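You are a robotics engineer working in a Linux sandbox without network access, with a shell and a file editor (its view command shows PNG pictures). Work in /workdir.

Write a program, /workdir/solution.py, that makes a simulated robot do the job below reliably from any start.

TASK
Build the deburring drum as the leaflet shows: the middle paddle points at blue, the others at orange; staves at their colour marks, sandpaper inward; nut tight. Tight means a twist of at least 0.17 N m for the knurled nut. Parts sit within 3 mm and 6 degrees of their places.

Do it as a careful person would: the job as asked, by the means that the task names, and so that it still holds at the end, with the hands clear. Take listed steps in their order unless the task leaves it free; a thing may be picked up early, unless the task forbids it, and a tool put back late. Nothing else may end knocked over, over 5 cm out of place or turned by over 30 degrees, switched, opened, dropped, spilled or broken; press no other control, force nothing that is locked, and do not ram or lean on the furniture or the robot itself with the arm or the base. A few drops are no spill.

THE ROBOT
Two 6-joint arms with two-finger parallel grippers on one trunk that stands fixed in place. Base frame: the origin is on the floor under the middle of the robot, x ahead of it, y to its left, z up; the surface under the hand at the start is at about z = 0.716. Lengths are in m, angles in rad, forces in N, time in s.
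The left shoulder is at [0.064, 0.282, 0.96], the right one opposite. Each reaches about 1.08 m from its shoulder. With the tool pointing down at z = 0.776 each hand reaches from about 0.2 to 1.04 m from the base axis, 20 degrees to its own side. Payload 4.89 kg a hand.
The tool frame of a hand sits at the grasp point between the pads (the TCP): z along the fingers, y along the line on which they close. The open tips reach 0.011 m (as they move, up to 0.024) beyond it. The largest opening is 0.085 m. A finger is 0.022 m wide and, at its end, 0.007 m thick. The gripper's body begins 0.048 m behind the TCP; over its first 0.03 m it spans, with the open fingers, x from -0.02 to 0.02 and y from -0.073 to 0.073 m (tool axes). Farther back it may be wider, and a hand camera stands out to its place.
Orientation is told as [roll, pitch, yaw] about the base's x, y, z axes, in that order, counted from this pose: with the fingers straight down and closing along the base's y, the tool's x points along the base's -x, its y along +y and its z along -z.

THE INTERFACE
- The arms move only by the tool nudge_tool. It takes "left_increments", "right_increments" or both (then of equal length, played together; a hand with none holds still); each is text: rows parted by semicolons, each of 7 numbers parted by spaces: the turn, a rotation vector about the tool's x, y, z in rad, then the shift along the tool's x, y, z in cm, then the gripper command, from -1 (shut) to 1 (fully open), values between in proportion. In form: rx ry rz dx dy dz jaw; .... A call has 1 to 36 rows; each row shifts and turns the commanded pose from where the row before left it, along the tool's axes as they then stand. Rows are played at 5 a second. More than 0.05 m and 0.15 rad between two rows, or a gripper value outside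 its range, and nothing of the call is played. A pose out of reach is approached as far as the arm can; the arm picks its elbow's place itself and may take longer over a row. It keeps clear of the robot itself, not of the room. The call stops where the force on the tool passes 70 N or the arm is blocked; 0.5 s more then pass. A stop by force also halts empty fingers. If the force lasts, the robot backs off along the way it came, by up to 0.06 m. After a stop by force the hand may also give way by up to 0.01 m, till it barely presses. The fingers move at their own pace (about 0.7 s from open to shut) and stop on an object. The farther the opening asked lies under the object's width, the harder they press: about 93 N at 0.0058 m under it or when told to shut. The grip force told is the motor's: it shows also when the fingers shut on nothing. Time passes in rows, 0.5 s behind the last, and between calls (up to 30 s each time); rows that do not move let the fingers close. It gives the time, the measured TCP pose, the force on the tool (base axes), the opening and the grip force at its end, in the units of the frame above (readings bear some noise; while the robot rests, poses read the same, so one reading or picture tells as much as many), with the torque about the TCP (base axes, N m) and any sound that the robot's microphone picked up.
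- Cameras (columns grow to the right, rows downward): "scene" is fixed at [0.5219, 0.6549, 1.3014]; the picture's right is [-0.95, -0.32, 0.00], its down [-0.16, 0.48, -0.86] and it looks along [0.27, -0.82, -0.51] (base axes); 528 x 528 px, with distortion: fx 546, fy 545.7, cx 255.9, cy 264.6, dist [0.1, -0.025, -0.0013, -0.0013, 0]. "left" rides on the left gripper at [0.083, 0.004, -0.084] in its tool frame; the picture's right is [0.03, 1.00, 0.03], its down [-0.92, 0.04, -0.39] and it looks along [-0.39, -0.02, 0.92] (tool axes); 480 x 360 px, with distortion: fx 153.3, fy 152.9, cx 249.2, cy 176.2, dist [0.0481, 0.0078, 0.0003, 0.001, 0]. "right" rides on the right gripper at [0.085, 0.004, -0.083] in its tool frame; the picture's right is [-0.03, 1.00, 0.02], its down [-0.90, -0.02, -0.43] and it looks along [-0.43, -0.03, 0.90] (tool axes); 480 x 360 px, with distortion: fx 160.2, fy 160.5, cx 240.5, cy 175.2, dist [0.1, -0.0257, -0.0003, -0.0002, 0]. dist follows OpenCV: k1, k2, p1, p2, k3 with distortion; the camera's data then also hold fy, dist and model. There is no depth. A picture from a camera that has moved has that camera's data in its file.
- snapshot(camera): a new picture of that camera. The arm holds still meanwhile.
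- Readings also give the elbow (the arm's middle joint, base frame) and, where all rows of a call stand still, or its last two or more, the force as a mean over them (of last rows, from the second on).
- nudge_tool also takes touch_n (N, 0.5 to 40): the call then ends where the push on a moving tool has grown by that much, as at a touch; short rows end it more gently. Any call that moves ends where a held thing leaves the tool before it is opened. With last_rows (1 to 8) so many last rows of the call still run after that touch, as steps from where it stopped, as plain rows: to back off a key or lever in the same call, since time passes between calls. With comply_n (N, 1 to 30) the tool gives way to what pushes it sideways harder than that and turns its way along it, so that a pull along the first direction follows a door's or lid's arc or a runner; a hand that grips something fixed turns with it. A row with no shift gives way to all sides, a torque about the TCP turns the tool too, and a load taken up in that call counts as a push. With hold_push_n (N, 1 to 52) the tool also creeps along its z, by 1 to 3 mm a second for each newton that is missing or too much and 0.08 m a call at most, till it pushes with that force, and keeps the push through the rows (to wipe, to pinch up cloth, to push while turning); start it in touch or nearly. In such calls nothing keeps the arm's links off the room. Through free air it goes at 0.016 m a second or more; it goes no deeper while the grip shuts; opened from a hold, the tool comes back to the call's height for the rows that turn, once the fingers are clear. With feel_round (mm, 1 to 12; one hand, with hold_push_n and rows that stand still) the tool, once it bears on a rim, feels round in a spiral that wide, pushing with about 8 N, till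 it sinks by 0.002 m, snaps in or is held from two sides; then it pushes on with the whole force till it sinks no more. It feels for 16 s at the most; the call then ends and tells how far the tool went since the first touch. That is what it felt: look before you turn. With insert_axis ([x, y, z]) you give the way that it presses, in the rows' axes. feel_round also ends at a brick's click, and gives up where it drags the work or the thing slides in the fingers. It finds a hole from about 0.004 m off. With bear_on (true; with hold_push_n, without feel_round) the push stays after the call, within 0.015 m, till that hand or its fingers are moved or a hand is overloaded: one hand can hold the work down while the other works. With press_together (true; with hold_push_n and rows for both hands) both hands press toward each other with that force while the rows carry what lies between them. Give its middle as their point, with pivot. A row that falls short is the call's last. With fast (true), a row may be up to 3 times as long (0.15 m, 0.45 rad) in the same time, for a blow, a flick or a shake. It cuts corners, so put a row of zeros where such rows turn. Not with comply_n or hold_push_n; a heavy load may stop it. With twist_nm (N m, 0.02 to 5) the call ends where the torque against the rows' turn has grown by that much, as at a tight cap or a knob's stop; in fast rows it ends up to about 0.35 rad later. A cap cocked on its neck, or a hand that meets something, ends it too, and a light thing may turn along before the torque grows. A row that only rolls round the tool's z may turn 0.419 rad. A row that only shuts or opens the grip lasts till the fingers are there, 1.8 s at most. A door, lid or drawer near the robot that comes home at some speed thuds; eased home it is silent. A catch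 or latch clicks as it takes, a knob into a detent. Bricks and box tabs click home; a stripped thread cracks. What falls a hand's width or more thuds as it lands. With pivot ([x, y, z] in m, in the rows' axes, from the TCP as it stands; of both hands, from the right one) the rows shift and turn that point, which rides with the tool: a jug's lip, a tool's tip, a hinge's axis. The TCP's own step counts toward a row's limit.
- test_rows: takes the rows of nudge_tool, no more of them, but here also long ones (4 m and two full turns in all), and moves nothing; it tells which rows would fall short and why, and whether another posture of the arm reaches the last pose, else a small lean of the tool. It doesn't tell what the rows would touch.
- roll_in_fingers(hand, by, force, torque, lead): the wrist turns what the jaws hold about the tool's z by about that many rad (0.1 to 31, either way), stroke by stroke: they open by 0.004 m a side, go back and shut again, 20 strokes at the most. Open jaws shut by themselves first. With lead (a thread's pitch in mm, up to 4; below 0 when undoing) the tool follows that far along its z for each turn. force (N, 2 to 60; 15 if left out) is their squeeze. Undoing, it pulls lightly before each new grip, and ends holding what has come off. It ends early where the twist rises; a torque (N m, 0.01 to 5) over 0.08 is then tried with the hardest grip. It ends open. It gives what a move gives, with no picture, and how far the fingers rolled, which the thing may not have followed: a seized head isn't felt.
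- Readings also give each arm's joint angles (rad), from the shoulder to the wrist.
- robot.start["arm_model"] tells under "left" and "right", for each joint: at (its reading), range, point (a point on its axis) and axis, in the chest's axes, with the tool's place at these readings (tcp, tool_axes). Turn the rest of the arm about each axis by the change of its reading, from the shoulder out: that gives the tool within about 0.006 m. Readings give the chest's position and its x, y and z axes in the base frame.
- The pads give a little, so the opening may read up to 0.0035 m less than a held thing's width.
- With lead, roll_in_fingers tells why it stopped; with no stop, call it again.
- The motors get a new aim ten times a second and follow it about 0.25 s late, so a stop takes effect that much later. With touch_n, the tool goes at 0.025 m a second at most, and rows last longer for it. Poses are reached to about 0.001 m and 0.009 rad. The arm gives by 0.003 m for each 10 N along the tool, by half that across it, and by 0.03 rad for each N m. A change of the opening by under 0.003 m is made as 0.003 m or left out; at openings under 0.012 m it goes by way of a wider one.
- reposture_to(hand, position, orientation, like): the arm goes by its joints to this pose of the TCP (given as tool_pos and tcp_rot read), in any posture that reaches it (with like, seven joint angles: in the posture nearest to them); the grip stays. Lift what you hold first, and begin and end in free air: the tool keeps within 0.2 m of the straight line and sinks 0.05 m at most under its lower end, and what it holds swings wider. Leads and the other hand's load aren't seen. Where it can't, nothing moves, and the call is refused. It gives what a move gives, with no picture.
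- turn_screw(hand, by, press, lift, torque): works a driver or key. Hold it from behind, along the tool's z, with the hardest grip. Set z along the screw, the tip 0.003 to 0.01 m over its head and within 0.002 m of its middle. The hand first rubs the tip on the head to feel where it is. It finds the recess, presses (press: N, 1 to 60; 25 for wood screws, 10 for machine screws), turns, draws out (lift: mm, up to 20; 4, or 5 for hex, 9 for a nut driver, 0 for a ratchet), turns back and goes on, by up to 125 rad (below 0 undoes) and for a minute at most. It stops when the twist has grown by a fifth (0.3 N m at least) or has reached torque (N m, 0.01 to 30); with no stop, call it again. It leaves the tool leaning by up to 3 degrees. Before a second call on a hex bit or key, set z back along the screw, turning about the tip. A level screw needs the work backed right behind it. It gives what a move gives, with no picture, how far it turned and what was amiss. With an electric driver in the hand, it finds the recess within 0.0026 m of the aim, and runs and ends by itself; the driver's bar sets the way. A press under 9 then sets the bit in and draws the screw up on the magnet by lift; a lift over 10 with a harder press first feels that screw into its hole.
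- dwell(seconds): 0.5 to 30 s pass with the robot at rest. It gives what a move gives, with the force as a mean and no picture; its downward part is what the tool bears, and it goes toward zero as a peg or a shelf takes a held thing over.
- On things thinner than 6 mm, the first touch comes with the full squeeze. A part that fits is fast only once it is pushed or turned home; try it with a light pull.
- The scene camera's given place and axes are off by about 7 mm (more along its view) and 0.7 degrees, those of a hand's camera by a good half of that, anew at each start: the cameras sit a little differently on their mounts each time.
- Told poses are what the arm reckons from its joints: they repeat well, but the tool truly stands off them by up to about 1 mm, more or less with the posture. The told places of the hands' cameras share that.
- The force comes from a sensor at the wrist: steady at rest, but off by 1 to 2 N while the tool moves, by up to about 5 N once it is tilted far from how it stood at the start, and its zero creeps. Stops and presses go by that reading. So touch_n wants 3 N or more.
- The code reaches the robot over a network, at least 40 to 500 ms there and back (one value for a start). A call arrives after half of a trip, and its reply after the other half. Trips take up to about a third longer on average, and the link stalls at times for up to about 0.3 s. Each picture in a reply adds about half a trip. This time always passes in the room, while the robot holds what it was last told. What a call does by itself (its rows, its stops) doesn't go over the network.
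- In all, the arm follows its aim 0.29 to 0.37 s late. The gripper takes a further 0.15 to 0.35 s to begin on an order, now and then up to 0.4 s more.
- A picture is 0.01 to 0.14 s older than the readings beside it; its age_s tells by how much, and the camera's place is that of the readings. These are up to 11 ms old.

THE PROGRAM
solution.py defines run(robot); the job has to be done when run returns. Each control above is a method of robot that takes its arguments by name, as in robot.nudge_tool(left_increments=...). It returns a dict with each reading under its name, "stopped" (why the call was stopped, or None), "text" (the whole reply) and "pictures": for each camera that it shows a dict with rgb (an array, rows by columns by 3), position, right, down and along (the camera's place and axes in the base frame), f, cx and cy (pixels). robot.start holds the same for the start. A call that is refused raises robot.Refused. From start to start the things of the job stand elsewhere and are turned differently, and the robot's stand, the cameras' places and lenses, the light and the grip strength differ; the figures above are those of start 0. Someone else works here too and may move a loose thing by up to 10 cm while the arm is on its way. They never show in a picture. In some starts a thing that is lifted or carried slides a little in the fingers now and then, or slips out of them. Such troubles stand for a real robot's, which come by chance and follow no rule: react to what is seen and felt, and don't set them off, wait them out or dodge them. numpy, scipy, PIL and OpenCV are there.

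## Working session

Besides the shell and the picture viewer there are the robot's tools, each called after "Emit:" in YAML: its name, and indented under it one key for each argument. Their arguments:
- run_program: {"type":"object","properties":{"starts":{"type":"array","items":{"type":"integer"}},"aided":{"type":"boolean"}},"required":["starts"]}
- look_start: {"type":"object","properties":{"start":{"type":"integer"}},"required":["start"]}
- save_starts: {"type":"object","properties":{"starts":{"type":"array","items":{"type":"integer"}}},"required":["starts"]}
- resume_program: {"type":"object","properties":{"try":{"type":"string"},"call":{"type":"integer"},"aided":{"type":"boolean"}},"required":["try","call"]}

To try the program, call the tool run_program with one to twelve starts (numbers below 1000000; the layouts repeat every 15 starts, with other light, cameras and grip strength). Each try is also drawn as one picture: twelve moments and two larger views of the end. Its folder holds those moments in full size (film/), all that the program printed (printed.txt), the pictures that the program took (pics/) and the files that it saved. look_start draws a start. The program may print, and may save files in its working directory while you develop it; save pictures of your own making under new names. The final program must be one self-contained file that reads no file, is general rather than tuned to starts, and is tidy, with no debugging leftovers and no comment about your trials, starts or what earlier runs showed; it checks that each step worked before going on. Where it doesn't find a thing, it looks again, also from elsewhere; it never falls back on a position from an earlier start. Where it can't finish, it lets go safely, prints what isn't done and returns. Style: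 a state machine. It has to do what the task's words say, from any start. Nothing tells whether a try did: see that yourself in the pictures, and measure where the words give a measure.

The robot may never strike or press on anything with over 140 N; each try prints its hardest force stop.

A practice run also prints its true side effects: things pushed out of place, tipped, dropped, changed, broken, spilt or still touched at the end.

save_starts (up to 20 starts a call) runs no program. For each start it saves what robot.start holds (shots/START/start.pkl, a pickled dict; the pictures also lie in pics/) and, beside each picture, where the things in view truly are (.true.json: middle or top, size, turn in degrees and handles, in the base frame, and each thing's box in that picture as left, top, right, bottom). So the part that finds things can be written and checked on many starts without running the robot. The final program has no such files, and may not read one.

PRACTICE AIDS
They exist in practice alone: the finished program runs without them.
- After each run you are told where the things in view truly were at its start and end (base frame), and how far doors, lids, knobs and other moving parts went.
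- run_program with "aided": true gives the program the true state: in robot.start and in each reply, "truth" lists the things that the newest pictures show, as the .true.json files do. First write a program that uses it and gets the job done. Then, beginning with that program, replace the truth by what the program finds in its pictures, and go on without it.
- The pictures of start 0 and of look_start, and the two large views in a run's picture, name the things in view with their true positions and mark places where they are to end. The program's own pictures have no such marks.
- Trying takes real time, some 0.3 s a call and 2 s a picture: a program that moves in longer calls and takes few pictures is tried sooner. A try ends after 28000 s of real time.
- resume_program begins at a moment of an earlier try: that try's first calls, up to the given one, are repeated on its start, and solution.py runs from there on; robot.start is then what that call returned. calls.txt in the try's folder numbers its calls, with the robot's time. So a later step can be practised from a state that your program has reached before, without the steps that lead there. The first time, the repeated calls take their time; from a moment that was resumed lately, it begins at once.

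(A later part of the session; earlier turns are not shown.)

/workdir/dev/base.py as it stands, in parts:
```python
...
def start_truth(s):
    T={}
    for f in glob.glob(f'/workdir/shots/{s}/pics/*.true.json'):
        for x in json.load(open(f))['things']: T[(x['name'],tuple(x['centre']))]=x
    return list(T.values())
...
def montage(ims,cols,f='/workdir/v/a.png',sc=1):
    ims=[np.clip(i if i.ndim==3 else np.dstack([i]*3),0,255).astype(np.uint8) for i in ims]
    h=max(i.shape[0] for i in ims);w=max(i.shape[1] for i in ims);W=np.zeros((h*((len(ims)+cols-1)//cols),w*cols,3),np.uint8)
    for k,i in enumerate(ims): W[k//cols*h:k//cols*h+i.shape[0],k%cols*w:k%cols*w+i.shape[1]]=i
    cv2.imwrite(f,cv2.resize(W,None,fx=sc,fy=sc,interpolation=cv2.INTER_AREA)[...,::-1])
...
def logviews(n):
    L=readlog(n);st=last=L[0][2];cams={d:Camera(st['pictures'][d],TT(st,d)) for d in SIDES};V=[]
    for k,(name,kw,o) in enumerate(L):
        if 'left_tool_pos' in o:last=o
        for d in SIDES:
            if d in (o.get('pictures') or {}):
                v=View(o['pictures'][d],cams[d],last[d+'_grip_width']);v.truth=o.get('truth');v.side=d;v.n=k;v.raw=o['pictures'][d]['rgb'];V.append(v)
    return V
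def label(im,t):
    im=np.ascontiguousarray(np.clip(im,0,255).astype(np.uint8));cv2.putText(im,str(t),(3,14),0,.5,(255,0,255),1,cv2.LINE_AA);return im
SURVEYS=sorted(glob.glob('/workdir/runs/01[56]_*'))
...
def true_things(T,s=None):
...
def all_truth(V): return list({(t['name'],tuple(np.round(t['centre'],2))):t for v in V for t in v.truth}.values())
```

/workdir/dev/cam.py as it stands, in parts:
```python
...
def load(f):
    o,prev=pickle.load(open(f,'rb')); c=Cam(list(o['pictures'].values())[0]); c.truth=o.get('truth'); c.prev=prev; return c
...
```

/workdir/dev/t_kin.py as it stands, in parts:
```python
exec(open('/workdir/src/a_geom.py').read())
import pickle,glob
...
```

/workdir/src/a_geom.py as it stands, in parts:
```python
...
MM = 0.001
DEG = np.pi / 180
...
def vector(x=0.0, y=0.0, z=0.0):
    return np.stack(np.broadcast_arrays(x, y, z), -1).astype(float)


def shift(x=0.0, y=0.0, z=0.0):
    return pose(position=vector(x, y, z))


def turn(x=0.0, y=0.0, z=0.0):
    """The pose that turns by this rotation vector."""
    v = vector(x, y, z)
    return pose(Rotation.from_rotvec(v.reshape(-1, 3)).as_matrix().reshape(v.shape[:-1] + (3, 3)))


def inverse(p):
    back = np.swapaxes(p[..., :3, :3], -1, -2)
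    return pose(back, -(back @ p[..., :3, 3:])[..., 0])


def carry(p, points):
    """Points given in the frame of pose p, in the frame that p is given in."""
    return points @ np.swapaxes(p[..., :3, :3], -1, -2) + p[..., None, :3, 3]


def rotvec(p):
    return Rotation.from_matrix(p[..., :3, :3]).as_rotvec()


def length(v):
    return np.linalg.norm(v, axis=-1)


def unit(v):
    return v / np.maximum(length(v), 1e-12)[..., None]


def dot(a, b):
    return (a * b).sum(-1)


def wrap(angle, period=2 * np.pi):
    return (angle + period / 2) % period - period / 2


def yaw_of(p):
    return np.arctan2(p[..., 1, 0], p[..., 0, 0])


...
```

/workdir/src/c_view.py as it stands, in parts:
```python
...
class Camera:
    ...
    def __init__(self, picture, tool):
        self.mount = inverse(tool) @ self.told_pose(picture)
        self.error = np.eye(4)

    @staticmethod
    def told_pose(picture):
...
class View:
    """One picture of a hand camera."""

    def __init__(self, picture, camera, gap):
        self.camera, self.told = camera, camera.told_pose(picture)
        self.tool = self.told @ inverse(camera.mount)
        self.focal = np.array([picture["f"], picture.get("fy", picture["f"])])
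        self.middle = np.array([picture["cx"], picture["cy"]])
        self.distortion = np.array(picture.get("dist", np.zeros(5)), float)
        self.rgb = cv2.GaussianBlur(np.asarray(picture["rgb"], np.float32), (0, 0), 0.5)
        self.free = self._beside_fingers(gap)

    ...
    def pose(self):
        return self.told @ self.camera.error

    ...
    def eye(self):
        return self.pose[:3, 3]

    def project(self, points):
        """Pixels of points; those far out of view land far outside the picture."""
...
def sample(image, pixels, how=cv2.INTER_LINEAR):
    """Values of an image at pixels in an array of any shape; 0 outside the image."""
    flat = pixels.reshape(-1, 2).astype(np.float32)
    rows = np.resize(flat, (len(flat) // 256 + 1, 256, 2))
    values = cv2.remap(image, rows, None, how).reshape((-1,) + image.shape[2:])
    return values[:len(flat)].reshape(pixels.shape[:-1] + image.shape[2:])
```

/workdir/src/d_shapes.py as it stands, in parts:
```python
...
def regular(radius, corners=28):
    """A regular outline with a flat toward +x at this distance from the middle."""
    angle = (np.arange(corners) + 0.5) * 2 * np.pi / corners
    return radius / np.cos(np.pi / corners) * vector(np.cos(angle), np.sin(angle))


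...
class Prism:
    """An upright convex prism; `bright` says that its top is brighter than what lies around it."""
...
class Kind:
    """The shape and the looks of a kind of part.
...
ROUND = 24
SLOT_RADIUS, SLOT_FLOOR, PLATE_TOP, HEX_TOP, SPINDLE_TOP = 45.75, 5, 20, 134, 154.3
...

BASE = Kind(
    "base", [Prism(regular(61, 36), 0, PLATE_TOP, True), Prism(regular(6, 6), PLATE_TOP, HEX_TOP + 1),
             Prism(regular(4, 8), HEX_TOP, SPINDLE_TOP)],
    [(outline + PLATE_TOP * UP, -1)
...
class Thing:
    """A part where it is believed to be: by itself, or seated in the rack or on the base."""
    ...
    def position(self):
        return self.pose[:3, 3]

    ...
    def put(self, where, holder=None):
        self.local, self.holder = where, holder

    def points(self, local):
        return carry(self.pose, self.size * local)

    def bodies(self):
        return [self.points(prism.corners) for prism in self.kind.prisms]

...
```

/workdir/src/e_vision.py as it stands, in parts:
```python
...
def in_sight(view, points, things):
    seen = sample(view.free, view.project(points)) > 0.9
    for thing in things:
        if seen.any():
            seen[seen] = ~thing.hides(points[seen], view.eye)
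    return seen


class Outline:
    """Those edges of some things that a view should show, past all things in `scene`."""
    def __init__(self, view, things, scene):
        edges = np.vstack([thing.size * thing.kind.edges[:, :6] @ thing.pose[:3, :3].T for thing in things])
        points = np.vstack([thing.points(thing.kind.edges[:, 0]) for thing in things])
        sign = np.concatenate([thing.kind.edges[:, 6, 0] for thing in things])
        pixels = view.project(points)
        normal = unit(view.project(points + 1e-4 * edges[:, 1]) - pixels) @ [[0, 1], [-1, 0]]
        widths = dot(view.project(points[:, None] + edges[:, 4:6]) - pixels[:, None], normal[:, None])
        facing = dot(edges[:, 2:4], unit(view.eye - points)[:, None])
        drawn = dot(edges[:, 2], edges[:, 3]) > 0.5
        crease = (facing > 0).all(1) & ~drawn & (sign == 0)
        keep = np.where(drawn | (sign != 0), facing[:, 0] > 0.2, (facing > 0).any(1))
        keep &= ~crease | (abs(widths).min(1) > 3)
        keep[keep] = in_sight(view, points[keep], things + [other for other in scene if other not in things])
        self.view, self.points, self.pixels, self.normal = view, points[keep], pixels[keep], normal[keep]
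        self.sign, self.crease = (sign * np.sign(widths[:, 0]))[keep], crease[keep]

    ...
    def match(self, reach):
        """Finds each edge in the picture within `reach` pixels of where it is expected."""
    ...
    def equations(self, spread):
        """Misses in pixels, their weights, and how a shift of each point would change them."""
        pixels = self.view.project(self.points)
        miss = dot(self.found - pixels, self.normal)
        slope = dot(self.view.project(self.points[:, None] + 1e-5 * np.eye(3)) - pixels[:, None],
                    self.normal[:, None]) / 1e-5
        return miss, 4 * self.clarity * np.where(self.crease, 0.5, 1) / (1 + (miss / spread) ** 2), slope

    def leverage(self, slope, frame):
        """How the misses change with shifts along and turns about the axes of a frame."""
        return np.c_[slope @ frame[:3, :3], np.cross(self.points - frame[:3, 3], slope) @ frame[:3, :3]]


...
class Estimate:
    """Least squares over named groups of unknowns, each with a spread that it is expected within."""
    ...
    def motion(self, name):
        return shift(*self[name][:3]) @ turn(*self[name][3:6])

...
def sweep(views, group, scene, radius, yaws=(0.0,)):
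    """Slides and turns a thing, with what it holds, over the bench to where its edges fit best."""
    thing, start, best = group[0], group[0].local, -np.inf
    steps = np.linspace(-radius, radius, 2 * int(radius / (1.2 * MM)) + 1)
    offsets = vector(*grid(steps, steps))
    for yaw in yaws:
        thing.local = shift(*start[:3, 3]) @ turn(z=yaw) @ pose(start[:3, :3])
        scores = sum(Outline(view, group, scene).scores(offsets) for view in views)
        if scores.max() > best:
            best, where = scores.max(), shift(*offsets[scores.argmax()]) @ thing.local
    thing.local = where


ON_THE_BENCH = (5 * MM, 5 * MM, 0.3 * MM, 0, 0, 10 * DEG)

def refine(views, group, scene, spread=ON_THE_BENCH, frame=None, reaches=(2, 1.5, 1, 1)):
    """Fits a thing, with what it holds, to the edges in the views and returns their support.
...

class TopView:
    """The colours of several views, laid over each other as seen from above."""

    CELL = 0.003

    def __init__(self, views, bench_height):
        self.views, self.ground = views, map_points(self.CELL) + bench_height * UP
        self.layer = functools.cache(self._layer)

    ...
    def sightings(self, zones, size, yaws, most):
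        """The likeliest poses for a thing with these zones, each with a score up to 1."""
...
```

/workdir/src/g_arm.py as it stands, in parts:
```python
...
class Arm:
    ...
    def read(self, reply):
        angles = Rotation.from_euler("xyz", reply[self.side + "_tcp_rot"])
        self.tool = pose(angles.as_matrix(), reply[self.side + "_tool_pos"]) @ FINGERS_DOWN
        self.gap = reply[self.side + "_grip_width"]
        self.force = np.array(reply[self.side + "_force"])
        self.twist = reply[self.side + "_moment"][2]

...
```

View /workdir/v/a.png

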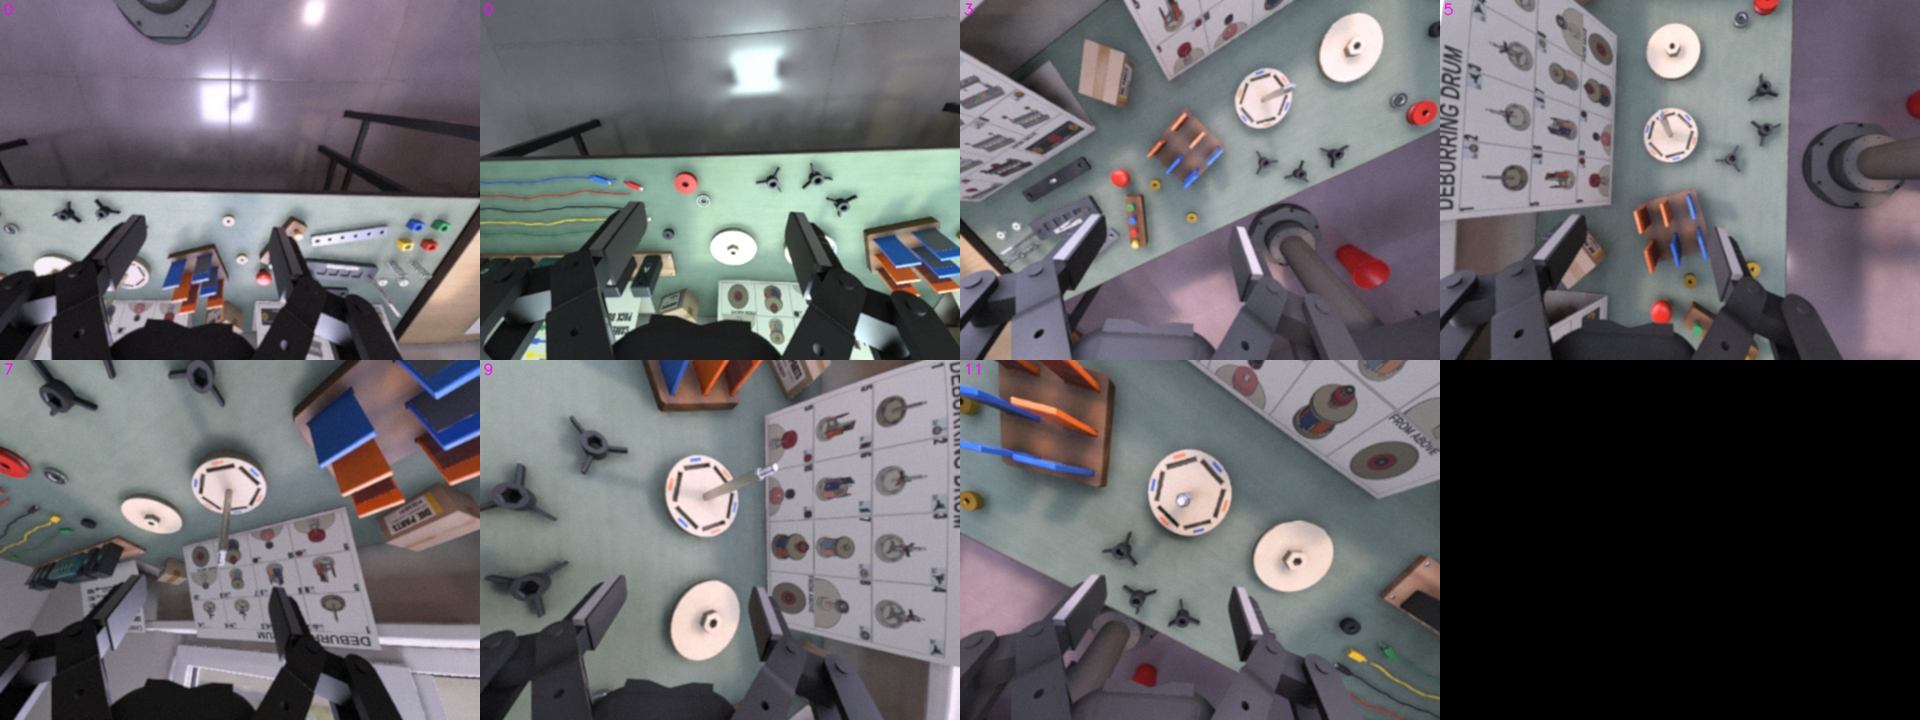

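View /workdir/start0/pics/000_scene.png

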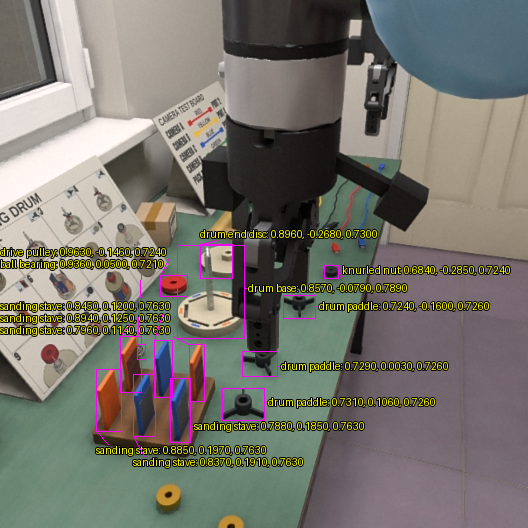

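```bash
cd /workdir && export OMP_NUM_THREADS=1 OPENBLAS_NUM_THREADS=1 && cat > dev/t_leaf.py <<'E'
exec(open('/workdir/dev/base.py').read())
ims=[]
for d in SURVEYS[:12]:
    V=logviews(d);T=all_truth(V);b=[t for t in T if t['name']=='drum base'][0]
    L=min([t for t in T if t['name']=='leaflet'],key=lambda t:abs(t['centre'][1]-b['centre'][1]))
    P=shift(*L['centre'])@turn(z=L['yaw']*DEG);w,dp,h=L['size']
    if P[0,1]<0:P=P@turn(z=np.pi)
    u,v=np.meshgrid(np.linspace(-.5,.5,480),np.linspace(.5,-.5,330))
    pts=carry(P,vector(u*w,v*dp,v*h).reshape(-1,3)).reshape(330,480,3)
    def q(x):
        p=x.project(pts[::30,::30]);ok=sample(x.free,p)
        return ok.mean()**6*np.percentile(length(np.diff(p,axis=0)),20)*np.percentile(length(np.diff(p,axis=1)),20)
    x=max(V,key=q);im=sample(x.raw.astype(np.float32),x.project(pts),cv2.INTER_CUBIC);ims.append(label(im*200/np.median(im),d[-2:]))
montage(ims,4)
E
python dev/t_leaf.py
```

```text
(no output)
```

View /workdir/v/a.png

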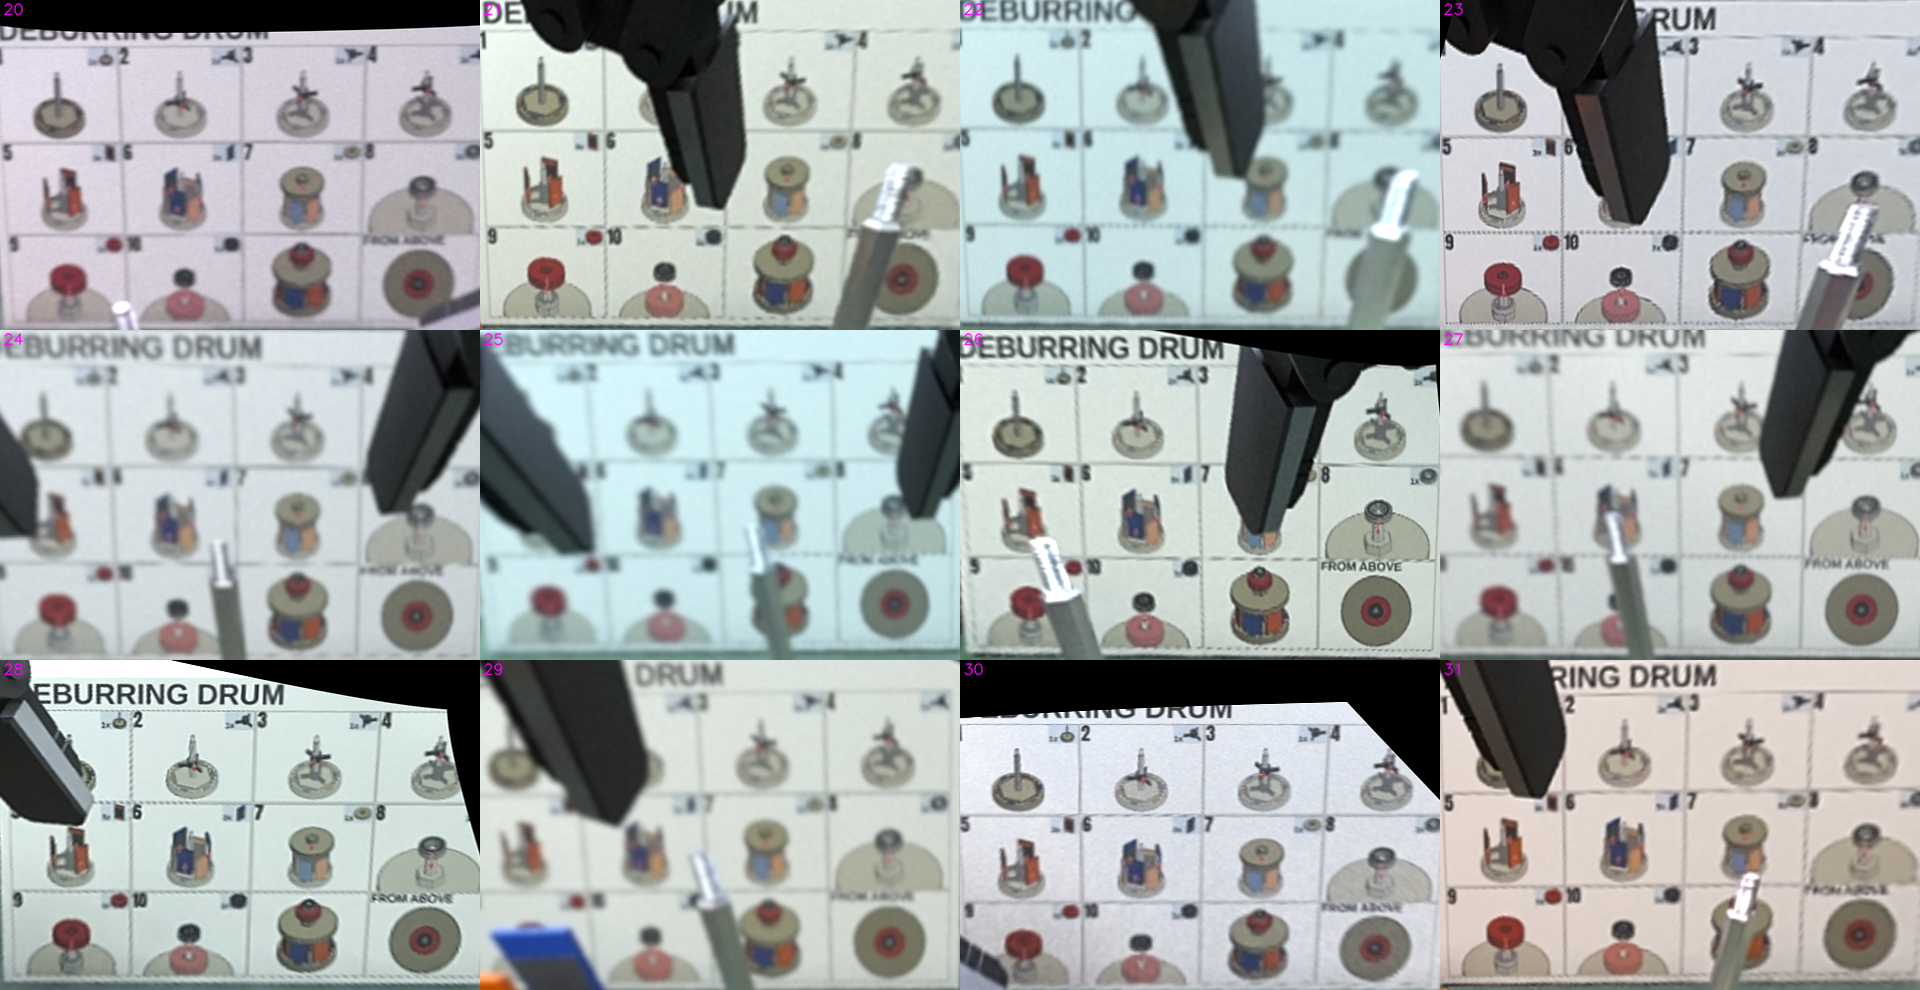

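```bash
cd /workdir && export OMP_NUM_THREADS=1 OPENBLAS_NUM_THREADS=1 && python -c "
exec(open('/workdir/dev/base.py').read())
names={}
for s in range(15):
    T=start_truth(s);TR=true_things(T,1.0);line='%2d'%s
    for t in T: names.setdefault(t['name'],set()).add(s)
    for k in (BASE,RACK,PADDLE,DISC,BEARING,PULLEY,NUT):
        line+=' '+k.name[-4:]
        for t in TR:
            if t.kind is k: line+=' %.0f/%.0f'%tuple(100*length(t.position[:2]-[.06,y]) for y in(.42,-.42))
        if k is RACK:
            S=[t for t in TR if t.kind is STAVE];d=[min(length(t.position[:2]-[.06,y]) for y in(.42,-.42)) for t in S];t=S[np.argmax(d)]
            u=unit(t.position[:2]-[.06,np.sign(t.position[1])*.42]);line+=' (far %.0f cos %.1f)'%(100*max(d),abs(u@t.pose[:2,0]))
    print(line)
print({k:len(v) for k,v in names.items()})
"
```

```text
 0 base 94/87 rack (far 88 cos 0.4) ddle 74/86 79/80 87/71 disc 108/85 ring 95/99 lley 107/94 nut 94/64
 1 base 93/90 rack (far 94 cos 0.6) ddle 72/94 76/76 83/69 disc 108/80 ring 72/86 lley 90/64 nut 95/61
 2 base 87/80 rack (far 91 cos 0.6) ddle 68/82 71/71 89/65 disc 99/64 ring 77/65 lley 86/51 nut 97/75
 3 base 92/70 rack (far 84 cos 0.5) ddle 105/51 70/59 82/51 disc 108/67 ring 89/42 lley 64/71 nut 85/47
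 4 base 85/106 rack 68/111 (far 74 cos 0.2) ddle 71/100 70/86 74/80 disc 92/96 ring 77/94 lley 96/89 nut 87/76
 5 base 93/102 rack (far 91 cos 0.5) ddle 78/92 75/83 81/79 disc 103/95 ring 95/79 lley 94/73 nut 109/87
 6 base 87/75 rack (far 82 cos 0.5) ddle 62/78 85/55 76/59 disc 101/72 ring 92/51 lley 70/66 nut 91/58
 7 base 90/79 rack (far 80 cos 0.1) ddle 91/55 73/69 83/60 disc 102/74 ring 77/61 lley 62/80 nut 84/67
 8 base 89/95 rack (far 89 cos 0.4) ddle 71/87 90/81 82/82 disc 106/96 ring 103/105 lley 75/82 nut 96/77
 9 base 103/77 rack (far 96 cos 0.8) ddle 80/86 85/67 97/62 disc 112/67 ring 97/51 lley 85/57 nut 95/54
10 base 93/96 rack (far 80 cos 0.2) ddle 76/77 82/89 92/84 disc 104/94 ring 87/74 lley 79/93 nut 91/77
11 base 86/88 rack (far 92 cos 0.5) ddle 72/99 69/88 88/77 disc 104/85 ring 98/91 lley 90/61 nut 78/69
12 base 81/98 rack (far 72 cos 0.5) ddle 65/86 89/77 72/74 disc 89/88 ring 78/78 lley 61/77 nut 95/85
13 base 96/76 rack (far 91 cos 0.5) ddle 67/75 76/66 95/62 disc 109/70 ring 75/56 lley 82/51 nut 93/49
14 base 95/89 rack (far 93 cos 0.5) ddle 94/63 69/72 80/77 disc 106/84 ring 88/75 lley 63/84 nut 72/86
{'drum base': 15, 'sanding stave': 15, 'drum paddle': 15, 'drum end disc': 15, 'ball bearing': 15, 'drive pulley': 15, 'knurled nut': 15, 'press punch': 7, 'thumb nut': 9, 'red plug': 6, 'black plug': 2, 'stave rack': 1, 'blue plug': 1}
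```

```bash
cd /workdir && export OMP_NUM_THREADS=1 OPENBLAS_NUM_THREADS=1 && python - <<'E'
import re
p='src/c_view.py';s=open(p).read()
s=s.replace("""        self.error = np.eye(4)

    @static""","""        self.error, self.bloom = np.eye(4), 0.0

    @static""")
s=s.replace("""        self.tool = self.told @ inverse(camera.mount)
""","""        self.tool, self.sag = self.told @ inverse(camera.mount), np.eye(4)
""")
s=s.replace("return self.told @ self.camera.error","return self.told @ self.camera.error @ self.sag")
s=s.replace('"""One picture of a hand camera."""','"""One picture of a hand camera; `sag` is how far the arm stood off its told pose."""')
open(p,'w').write(s)
p='src/e_vision.py';s=open(p).read()
s=s.replace("""        sign = np.concatenate([thing.kind.edges[:, 6, 0] for thing in things])
""","""        sign = np.concatenate([thing.kind.edges[:, 6, 0] for thing in things])
        self.lead, self.view = things[0], view
""")
s=s.replace("""        self.view, self.points, self.pixels, self.normal = view, points[keep], pixels[keep], normal[keep]
""","""        self.points, self.pixels, self.normal = points[keep], pixels[keep], normal[keep]
        self.local = carry(inverse(self.lead.pose), self.points) / self.lead.size
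""")
s=s.replace("""        pixels = self.view.project(self.points)
        miss = dot(self.found - pixels, self.normal)
""","""        self.points = self.lead.points(self.local)
        pixels = self.view.project(self.points)
        miss = dot(self.found - pixels, self.normal) - self.view.camera.bloom * self.rising
""")
s=s.replace("""class TopView:""",'''def outline_of_base(view, base):
    """Matches the base in one view by itself, while the camera, the size and the height are in doubt."""
    plates = [Thing(PLATE, base.pose, base.size * factor) for factor in np.linspace(0.88, 1.12, 11)]
    plate = max(plates, key=lambda plate: sweep([view], [plate], [], 0.018))
    trial = Thing(BASE, plate.pose, plate.size)
    sweep([view], [trial], [], 0.0012, np.arange(-30, 30, 4) * DEG)
    share, count = refine([view], [trial], [], (5 * MM, 5 * MM, 10 * MM, 0.4 * DEG, 0.4 * DEG, 10 * DEG))
    return share * (count > 120), Outline(view, [trial], []).match(1)


class Calibration:
    """Fits the cameras' errors, the bench's height, the parts' size and their places together."""

    def __init__(self, views, things):
        self.views, self.things = views, things
        self.places = {thing: thing.pose for thing in things if thing.holder is None}
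        self.cameras, self.size = {view.camera: view.camera.bloom for view in views}, things[0].size
        self.estimate = Estimate({
            "height": [0.03], "size": [0.08],
            **{camera: [3 * MM] * 3 + [0.35 * DEG] * 3 + [0.3] for camera in self.cameras},
            **{view: [0.3 * MM] * 3 + [0.03 * DEG] * 3 for view in views},
            **{thing: [0.02, 0.02, 0.3] for thing in self.places}})
        for name, error in [(c, c.error) for c in self.cameras] + [(view, view.sag) for view in views]:
            self.estimate.values[self.estimate.columns[name][:6]] = np.r_[error[:3, 3], rotvec(error)]

    def improve(self, outlines, spread):
        estimate, equations = self.estimate, []
        for outline in outlines:
            view, thing = outline.view, outline.lead
            miss, weight, slope = outline.equations(spread)
            by_view, by_thing = -outline.leverage(slope, view.pose), outline.leverage(slope, shift(*thing.position))
            equations.append((miss, weight, {
                "height": slope[:, 2], "size": dot(slope, outline.points - thing.position) / thing.size,
                view.camera: np.c_[by_view, outline.rising], view: by_view, thing: by_thing[:, [0, 1, 5]]}))
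        estimate.improve(equations)
        for camera, bloom in self.cameras.items():
            camera.error, camera.bloom = estimate.motion(camera), bloom + estimate[camera][6]
        for view in self.views:
            view.sag = estimate.motion(view)
        for thing in self.things:
            thing.size = self.size + estimate["size"][0]
        for thing, place in self.places.items():
            thing.put(shift(*estimate[thing][:2], *estimate["height"]) @ spun(place, estimate[thing][2]))


class TopView:''')
s=s.replace("thing.local = shift(*start[:3, 3]) @ turn(z=yaw) @ pose(start[:3, :3])","thing.local = spun(start, yaw)")
s=s.replace("""    thing.local = where

""","""    thing.local = where
    return best

""")
open(p,'w').write(s)
p='src/a_geom.py';s=open(p).read()
s=s.replace('''def carry(p''','''def spun(p, yaw):
    """A pose turned about the upright through its origin."""
    return shift(*p[:3, 3]) @ turn(z=yaw) @ pose(p[:3, :3])


def carry(p''')
open(p,'w').write(s)
p='src/d_shapes.py';s=open(p).read()
s=s.replace('''BASE = Kind(
    "base", [Prism(regular(61, 36), 0, PLATE_TOP, True), Prism(regular(6, 6), PLATE_TOP, HEX_TOP + 1),
             Prism(regular(4, 8), HEX_TOP, SPINDLE_TOP)],''','''PLATE = Kind("plate", [Prism(regular(61, 36), 0, PLATE_TOP, True)], [], [], ROUND)
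BASE = Kind(
    "base", PLATE.prisms + [Prism(regular(6, 6), PLATE_TOP, HEX_TOP + 1), Prism(regular(4, 8), HEX_TOP, SPINDLE_TOP)],''')
open(p,'w').write(s)
E
cat >> dev/base.py <<'E'
def overlay(v,groups,scene=(),half=60,px=480,centre=None,reach=1.5):
    c=v.project(centre if centre is not None else np.vstack(groups[0][0].bodies()[:1]).mean(0));k=px/2/half
    M=np.array([[k,0,px/2-k*c[0]],[0,k,px/2-k*c[1]]]);im=cv2.warpAffine(np.asarray(getattr(v,'raw',v.rgb)).astype(np.uint8),M,(px,px),flags=cv2.INTER_CUBIC)
    for g in groups:
        o=Outline(v,g,list(scene)).match(reach)
        for p,m,cl in zip(o.pixels,o.miss,o.clarity):
            q=M@np.r_[p,1];cv2.circle(im,(int(q[0]*16),int(q[1]*16)),20,(0,255,0) if cl>.25 and abs(m)<1 else (255,0,255),-1,cv2.LINE_AA,4)
    return im
def err(t,TR):
    u=min([x for x in TR if x.kind is t.kind],key=lambda x:length(x.position-t.position))
    return np.r_[(t.position-u.position)*1e3,wrap(yaw_of(t.pose)-yaw_of(u.pose),2*np.pi/t.kind.folds)/DEG].round(1)
E
cat > dev/t_cal.py <<'E'
exec(open('/workdir/dev/base.py').read())
rng=np.random.default_rng(0);ims=[]
for d in SURVEYS:
    V=logviews(d);TR=true_things(all_truth(V));b=[t for t in TR if t.kind is BASE][0];t0=time.time();V=V[2:]
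    base=Thing(BASE,shift(*b.position[:2]+rng.normal(0,.005,2),.72),1.0)
    O=[outline_of_base(v,base) for v in V];sh=np.array([o[0] for o in O])
    base.put(spun(base.pose,yaw_of(O[sh.argmax()][1].lead.pose)));t1=time.time()
    O=[o for s,o in O if s>.55]
    for o in O:
        o.local=carry(turn(z=np.round((yaw_of(o.lead.pose)-yaw_of(base.pose))/(np.pi/3))*np.pi/3),o.local);o.lead=base
    c=Calibration([o.view for o in O],[base])
    for sp in (20,5,2,1,1):c.improve(O,sp)
    for r in (1.5,1,1):c.improve([Outline(o.view,[base],[]).match(r) for o in O],.7*r)
    print(d[-2:],(sh*100).astype(int),err(base,TR),'s %.3f %.3f'%(base.size,b.size),'%.1f %.1fs'%(t1-t0,time.time()-t1),'sag %.2f'%np.std([c.estimate[o.view][:3]*1e3 for o in O]))
    print('    ',*[(c.estimate[k]/np.r_[[MM]*3,[DEG]*3,1]).round(2) for k in c.cameras])
    ims.append(overlay(V[2+len(ims)%2],[[base]]))
montage(ims[:8],4)
E
python dev/t_cal.py
```

```text
20 [90 90 90 96 97 85 97 95 95 97 97 94] [-0.5 -0.6  0.2 -0.1] s 0.993 0.992 2.2 0.1s sag 0.28
     [ 2.85 -2.25 -3.28  0.03 -0.35  0.02 -0.36] [ 1.3   0.84  0.68 -0.27  0.09 -0.27 -0.4 ]
21 [98 99 97 97 98 96 96 95 91 96 98 82] [0.4 1.  0.8 0.4] s 1.069 1.064 2.4 0.1s sag 0.19
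     [ 2.84 -0.02  1.11 -0.01  0.1   0.25 -0.28] [-0.05  3.92 -5.45 -0.2   0.11  0.11 -0.39]
22 [96 96 95 94 96 89 96 97 95 99 99 96] [ 0.2 -0.  -0.9  0.2] s 1.064 1.057 2.0 0.1s sag 0.10
     [ 3.95 -1.09  2.67 -0.04  0.07 -0.38 -0.42] [ 4.84  3.89  1.06 -0.02  0.23  0.06 -0.3 ]
23 [98 97 95 99 98 97 97 98 97 97 99 94] [-0.5  0.2 -0.6 -0.2] s 1.002 0.995 1.9 0.1s sag 0.14
     [ 0.85  4.41  3.1  -0.03  0.11  0.17 -0.29] [ 3.71  1.46  3.43 -0.4   0.27 -0.11 -0.22]
24 [99 98 95 98 97 95 88 94 93 93 97 86] [-0.3  0.7 -1.3  0. ] s 0.948 0.941 1.9 0.1s sag 0.18
     [ 2.05  0.57 -1.78  0.02  0.2  -0.1  -0.26] [ 0.78  4.04  7.14 -0.18 -0.12 -0.15 -0.34]
25 [94 96 92 95 98 86 89 95 89 93 95 83] [ 0.3 -0.3  0.   0.3] s 0.944 0.937 2.0 0.1s sag 0.18
     [-1.09 -0.08 -5.48 -0.08  0.13 -0.29 -0.37] [ 3.64 -3.02 -6.53 -0.03  0.14  0.02 -0.35]
26 [98 98 97 97 97 89 98 97 96 98 97 98] [ 0.5 -0.4 -0.2  0.1] s 0.980 0.974 2.1 0.1s sag 0.15
     [-0.14  4.38 -5.53 -0.27 -0.26  0.28 -0.26] [ 1.07 -0.28 -1.53 -0.05  0.22 -0.52 -0.28]
27 [98 97 96 97 97 97 97 95 90 95 97 92] [-0.2  0.8  0.3 -0. ] s 0.958 0.952 2.0 0.1s sag 0.16
     [ 0.43 -6.2  -4.47 -0.01  0.22 -0.25 -0.27] [-1.07 -0.23  8.53  0.03  0.28 -0.4  -0.41]
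28 [97 97 97 97 98 95 98 98 98 97 99 98] [-0.2 -0.2 -0.4 -0.3] s 0.981 0.974 2.0 0.1s sag 0.10
     [ 3.59  0.12  4.92 -0.08  0.06 -0.58 -0.24] [-0.01  0.89 -1.93  0.16 -0.26 -0.05 -0.25]
29 [96 92 94 97 99 92 93 95 89 94 96 90] [0.  0.6 0.1 0.1] s 1.003 0.999 1.9 0.1s sag 0.20
     [ 1.8  -3.58 -0.61 -0.05 -0.1   0.15 -0.28] [-1.89  2.42  5.59 -0.27  0.11  0.21 -0.43]
30 [93 92 95 96 98 91 97 98 97 99 98 90] [-0.1 -0.   0.  -0.1] s 0.948 0.941 2.0 0.1s sag 0.15
     [-2.07 -1.83 -3.59  0.02  0.27 -0.34 -0.24] [ 0.36  0.35 -1.37  0.33  0.02  0.29 -0.21]
31 [98 98 97 97 98 96 99 96 96 98 98 96] [-0.4 -0.  -0.8  0.1] s 0.987 0.981 2.0 0.1s sag 0.17
     [-2.75 -3.25  1.51  0.04  0.23  0.46 -0.26] [-1.29  1.77  1.65 -0.33  0.14 -0.06 -0.3 ]
34 [97 99 94 97 98 96 99 98 97 97 98 94] [ 0.5 -0.6 -0.5  0.3] s 1.010 1.002 2.0 0.1s sag 0.12
     [ 4.83  0.12 -2.56 -0.21  0.26 -0.14 -0.33] [-3.72  0.07  4.79 -0.46  0.2  -0.65 -0.26]
```

View /workdir/v/a.png

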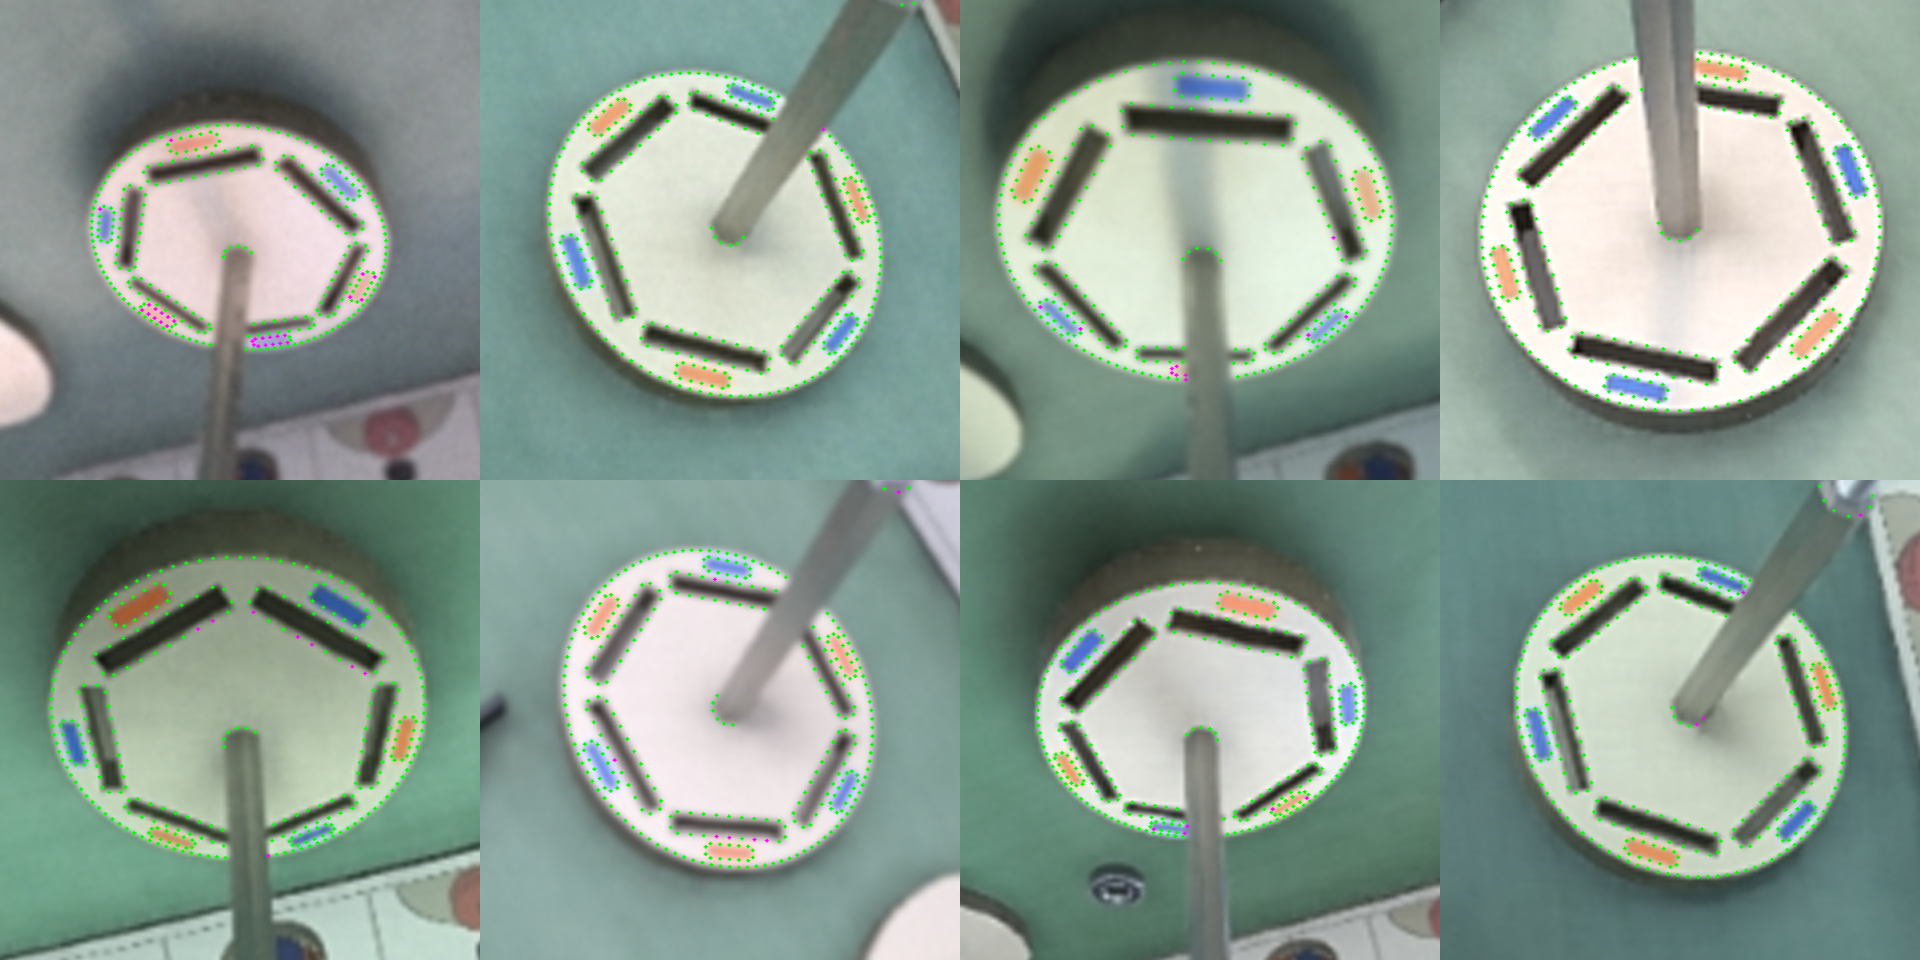

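```bash
cd /workdir && export OMP_NUM_THREADS=1 OPENBLAS_NUM_THREADS=1 && cat >> dev/base.py <<'E'
def calibrated(d):
    V=logviews(d);TR=true_things(all_truth(V));b=[t for t in TR if t.kind is BASE][0];f=d+'/cal.pkl'
    if not os.path.exists(f):
        base=Thing(BASE,b.pose,b.size);O=[outline_of_base(v,base) for v in V[2:]];O=[o for s,o in O if s>.55]
        for o in O:o.lead=base
        c=Calibration([o.view for o in O],[base])
        for sp in (20,5,2,1,1):c.improve(O,sp)
        for r in (1.5,1,1):c.improve([Outline(o.view,[base],[]).match(r) for o in O],.7*r)
        pickle.dump((base.pose,base.size,[(v.camera.error,v.camera.bloom,v.sag) for v in V]),open(f,'wb'))
    p,s,E=pickle.load(open(f,'rb'))
    for v,e in zip(V,E):v.camera.error,v.camera.bloom,v.sag=e
    return V,TR,Thing(BASE,p,s)
E
cat > dev/t_det.py <<'E'
exec(open('/workdir/dev/base.py').read())
ims=[]
for d in SURVEYS:
    V,TR,b=calibrated(d);t0=time.time()
    line=d[-2:];top=TopView(V,b.position[2])
    for k in [DISC,PULLEY,PADDLE,BEARING,NUT]:
        yaws=np.arange(0,360/k.folds,8)*DEG if k in(PADDLE,RACK) else [0]
        line+=' |'+k.name[-4:]+':';got=[]
        for sc,p in top.sightings(k.zones,b.size,yaws,{PADDLE:5,NUT:7,BEARING:7}.get(k,2)):
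            t=min([t for t in TR if t.kind is not STAVE],key=lambda t:length((t.position-p[:3,3])[:2]));e=length((t.position-p[:3,3])[:2])
            if e<t.kind.radius and t.kind is not k and t.kind.radius>.02: continue
            x=Thing(k,p,b.size);W=sorted([v for v in V if in_sight(v,x.points(k.corners),[b]).mean()>.9],key=lambda v:length(v.eye-x.position)**2/(v.eye-x.position)[2])[:3]
            if not W: line+=' none';continue
            sweep(W,[x],[b],.005,np.arange(-2,3)*12*DEG if k.folds<9 else [0]);sh,n=refine(W,[x],[b])
            ok=t.kind is k and e<.02
            if ok: got.append(t)
            line+=' %d/%d%s'%(sc*100,sh*100,'(%.0f,%.0f)'%(length(err(x,TR)[:2]),abs(err(x,TR)[3])*(k.folds<9)) if ok else t.kind.name[:2] if e<.02 else 'X')
            if ok and sc<.4 or not ok and sc*sh>.25: ims.append(label(overlay(W[0],[[x]],half=30,px=240),d[-2:]+k.name+' %d %d %d'%(ok,sc*100,sh*100)))
        for t in TR:
            if t.kind is k and t not in got:
                W=sorted([v for v in V if in_sight(v,t.points(k.corners),[b]).mean()>.5],key=lambda v:length(v.eye-t.position))
                ims.append(label(overlay(W[0],[[t]],half=30,px=240),d[-2:]+k.name+' MISS'))
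    print(line,'%.1fs'%(time.time()-t0))
montage(ims[:32],8)
E
python dev/t_det.py
```

```text
20 |disc: 90/94(1,2) |lley: 83/95(0,6) 45/30X |ddle: 83/77(1,0) 83/79(1,0) 81/82(1,0) none 54/35X |ring: 94/76(1,0) 91/36nu 81/7X 69/26X |nut: 94/72(1,0) 92/14X 90/69be 88/0X none 1.2s
21 |disc: 83/97(1,2) |lley: 77/95(1,3) 64/33X |ddle: 83/89(1,0) 83/71(1,0) 81/81(1,1) 51/40X 48/25X |ring: 96/84(1,0) 92/34nu 71/35X 69/30X |nut: 95/86(1,0) 94/79be 71/43X 64/45X 1.3s
22 |disc: 57/96(1,0) |lley: 82/96(1,0) 58/23X |ddle: 86/91(1,0) 76/85(0,0) 74/77(1,0) 49/37X 48/46X |ring: 95/85(1,0) 92/25nu 76/28X 73/30X 72/29X 69/19X |nut: 97/75(0,0) 84/41be 74/42X 68/57X 1.3s
23 |disc: 62/99(0,0) |lley: 76/92(1,2) 68/34X |ddle: 87/89(1,0) 87/83(1,0) 83/86(0,0) 65/55X 64/39X |ring: 90/92(0,0) 90/36nu 83/36X 77/30X 77/43X 75/43X |nut: 93/94(1,0) 87/72be 82/46X 78/43X 75/26X 1.3s
24 |disc: 66/90(0,3) |lley: 68/94(1,4) 41/40X |ddle: 85/87(1,0) 78/84(0,0) 76/82(1,1) 50/44X 47/25X |ring: 88/31nu 86/78(1,0) 64/37X 63/9X |nut: 92/68(1,0) 76/62be 67/35X 62/16X 1.3s
25 |disc: 66/94(0,1) |lley: 73/90(1,1) 67/50X |ddle: 85/82(1,1) 85/76(1,0) 83/76(0,0) 50/28X 48/38X |ring: 92/59(1,0) 87/38nu 85/26X 58/26X |nut: 92/81(0,0) 88/64be 62/30X 62/26X 1.4s
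26 |disc: 82/97(1,3) |lley: 82/94(0,3) 63/43X |ddle: 77/83(0,0) 77/74(1,0) 77/80(0,0) 48/38X 46/25X |ring: 93/97(1,0) 85/41X 83/30X 72/27nu |nut: 76/63be 70/71(0,0) 68/46X 65/66X 1.2s
27 |disc: 71/98(1,1) |lley: 71/95(0,0) 54/33X |ddle: 81/77(1,0) 80/84(0,0) 79/64(1,1) none 44/32X |ring: 92/86(0,0) 85/27nu 64/29X 56/26X |nut: 89/77(1,0) 63/61be 59/38X 59/34X 1.3s
28 |disc: 68/96(0,1) |lley: 62/44X 25/34X |ddle: 82/85(0,1) 80/86(1,0) 71/80(0,2) 49/40X 45/32X |ring: 83/28X 81/92(1,0) 65/22X 59/34X |nut: 62/50X 54/77be 54/35X 53/28X 1.2s
29 |disc: 89/97(1,2) |lley: 77/91(0,0) 66/34X |ddle: 87/64(1,0) 83/58(1,1) 61/72(0,1) 52/26X 49/22X |ring: 94/80(1,0) 91/25nu 81/29X 72/26X 70/18X |nut: 95/80(1,0) 72/66be 66/42X 65/45X 65/37X 1.3s
30 |disc: 86/95(0,0) |lley: 73/94(0,1) 59/44X |ddle: 85/86(0,0) 83/85(1,0) 78/90(0,0) 48/37X 47/38X |ring: 91/97(1,0) 88/34nu 82/32X 66/37X |nut: 94/77(0,0) 84/40X 81/68be 66/48X 1.2s
31 |disc: 92/94(0,5) |lley: 81/94(1,3) 64/26X |ddle: 87/91(1,0) 86/82(1,0) 83/85(1,0) 49/23X 47/37X |ring: 95/93(1,0) 89/34nu 76/22X 65/34X |nut: 94/76(1,0) 86/67be 67/40X 65/38X 1.3s
34 |disc: 95/96(0,0) |lley: 64/96(1,0) 62/35X |ddle: 86/83(1,0) 84/82(1,0) 81/76(1,2) 50/21X 45/30X |ring: 96/98(0,0) 96/42nu 65/24X 60/33X |nut: 97/82(1,0) 81/72be 75/47X 66/39X 1.2s
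```

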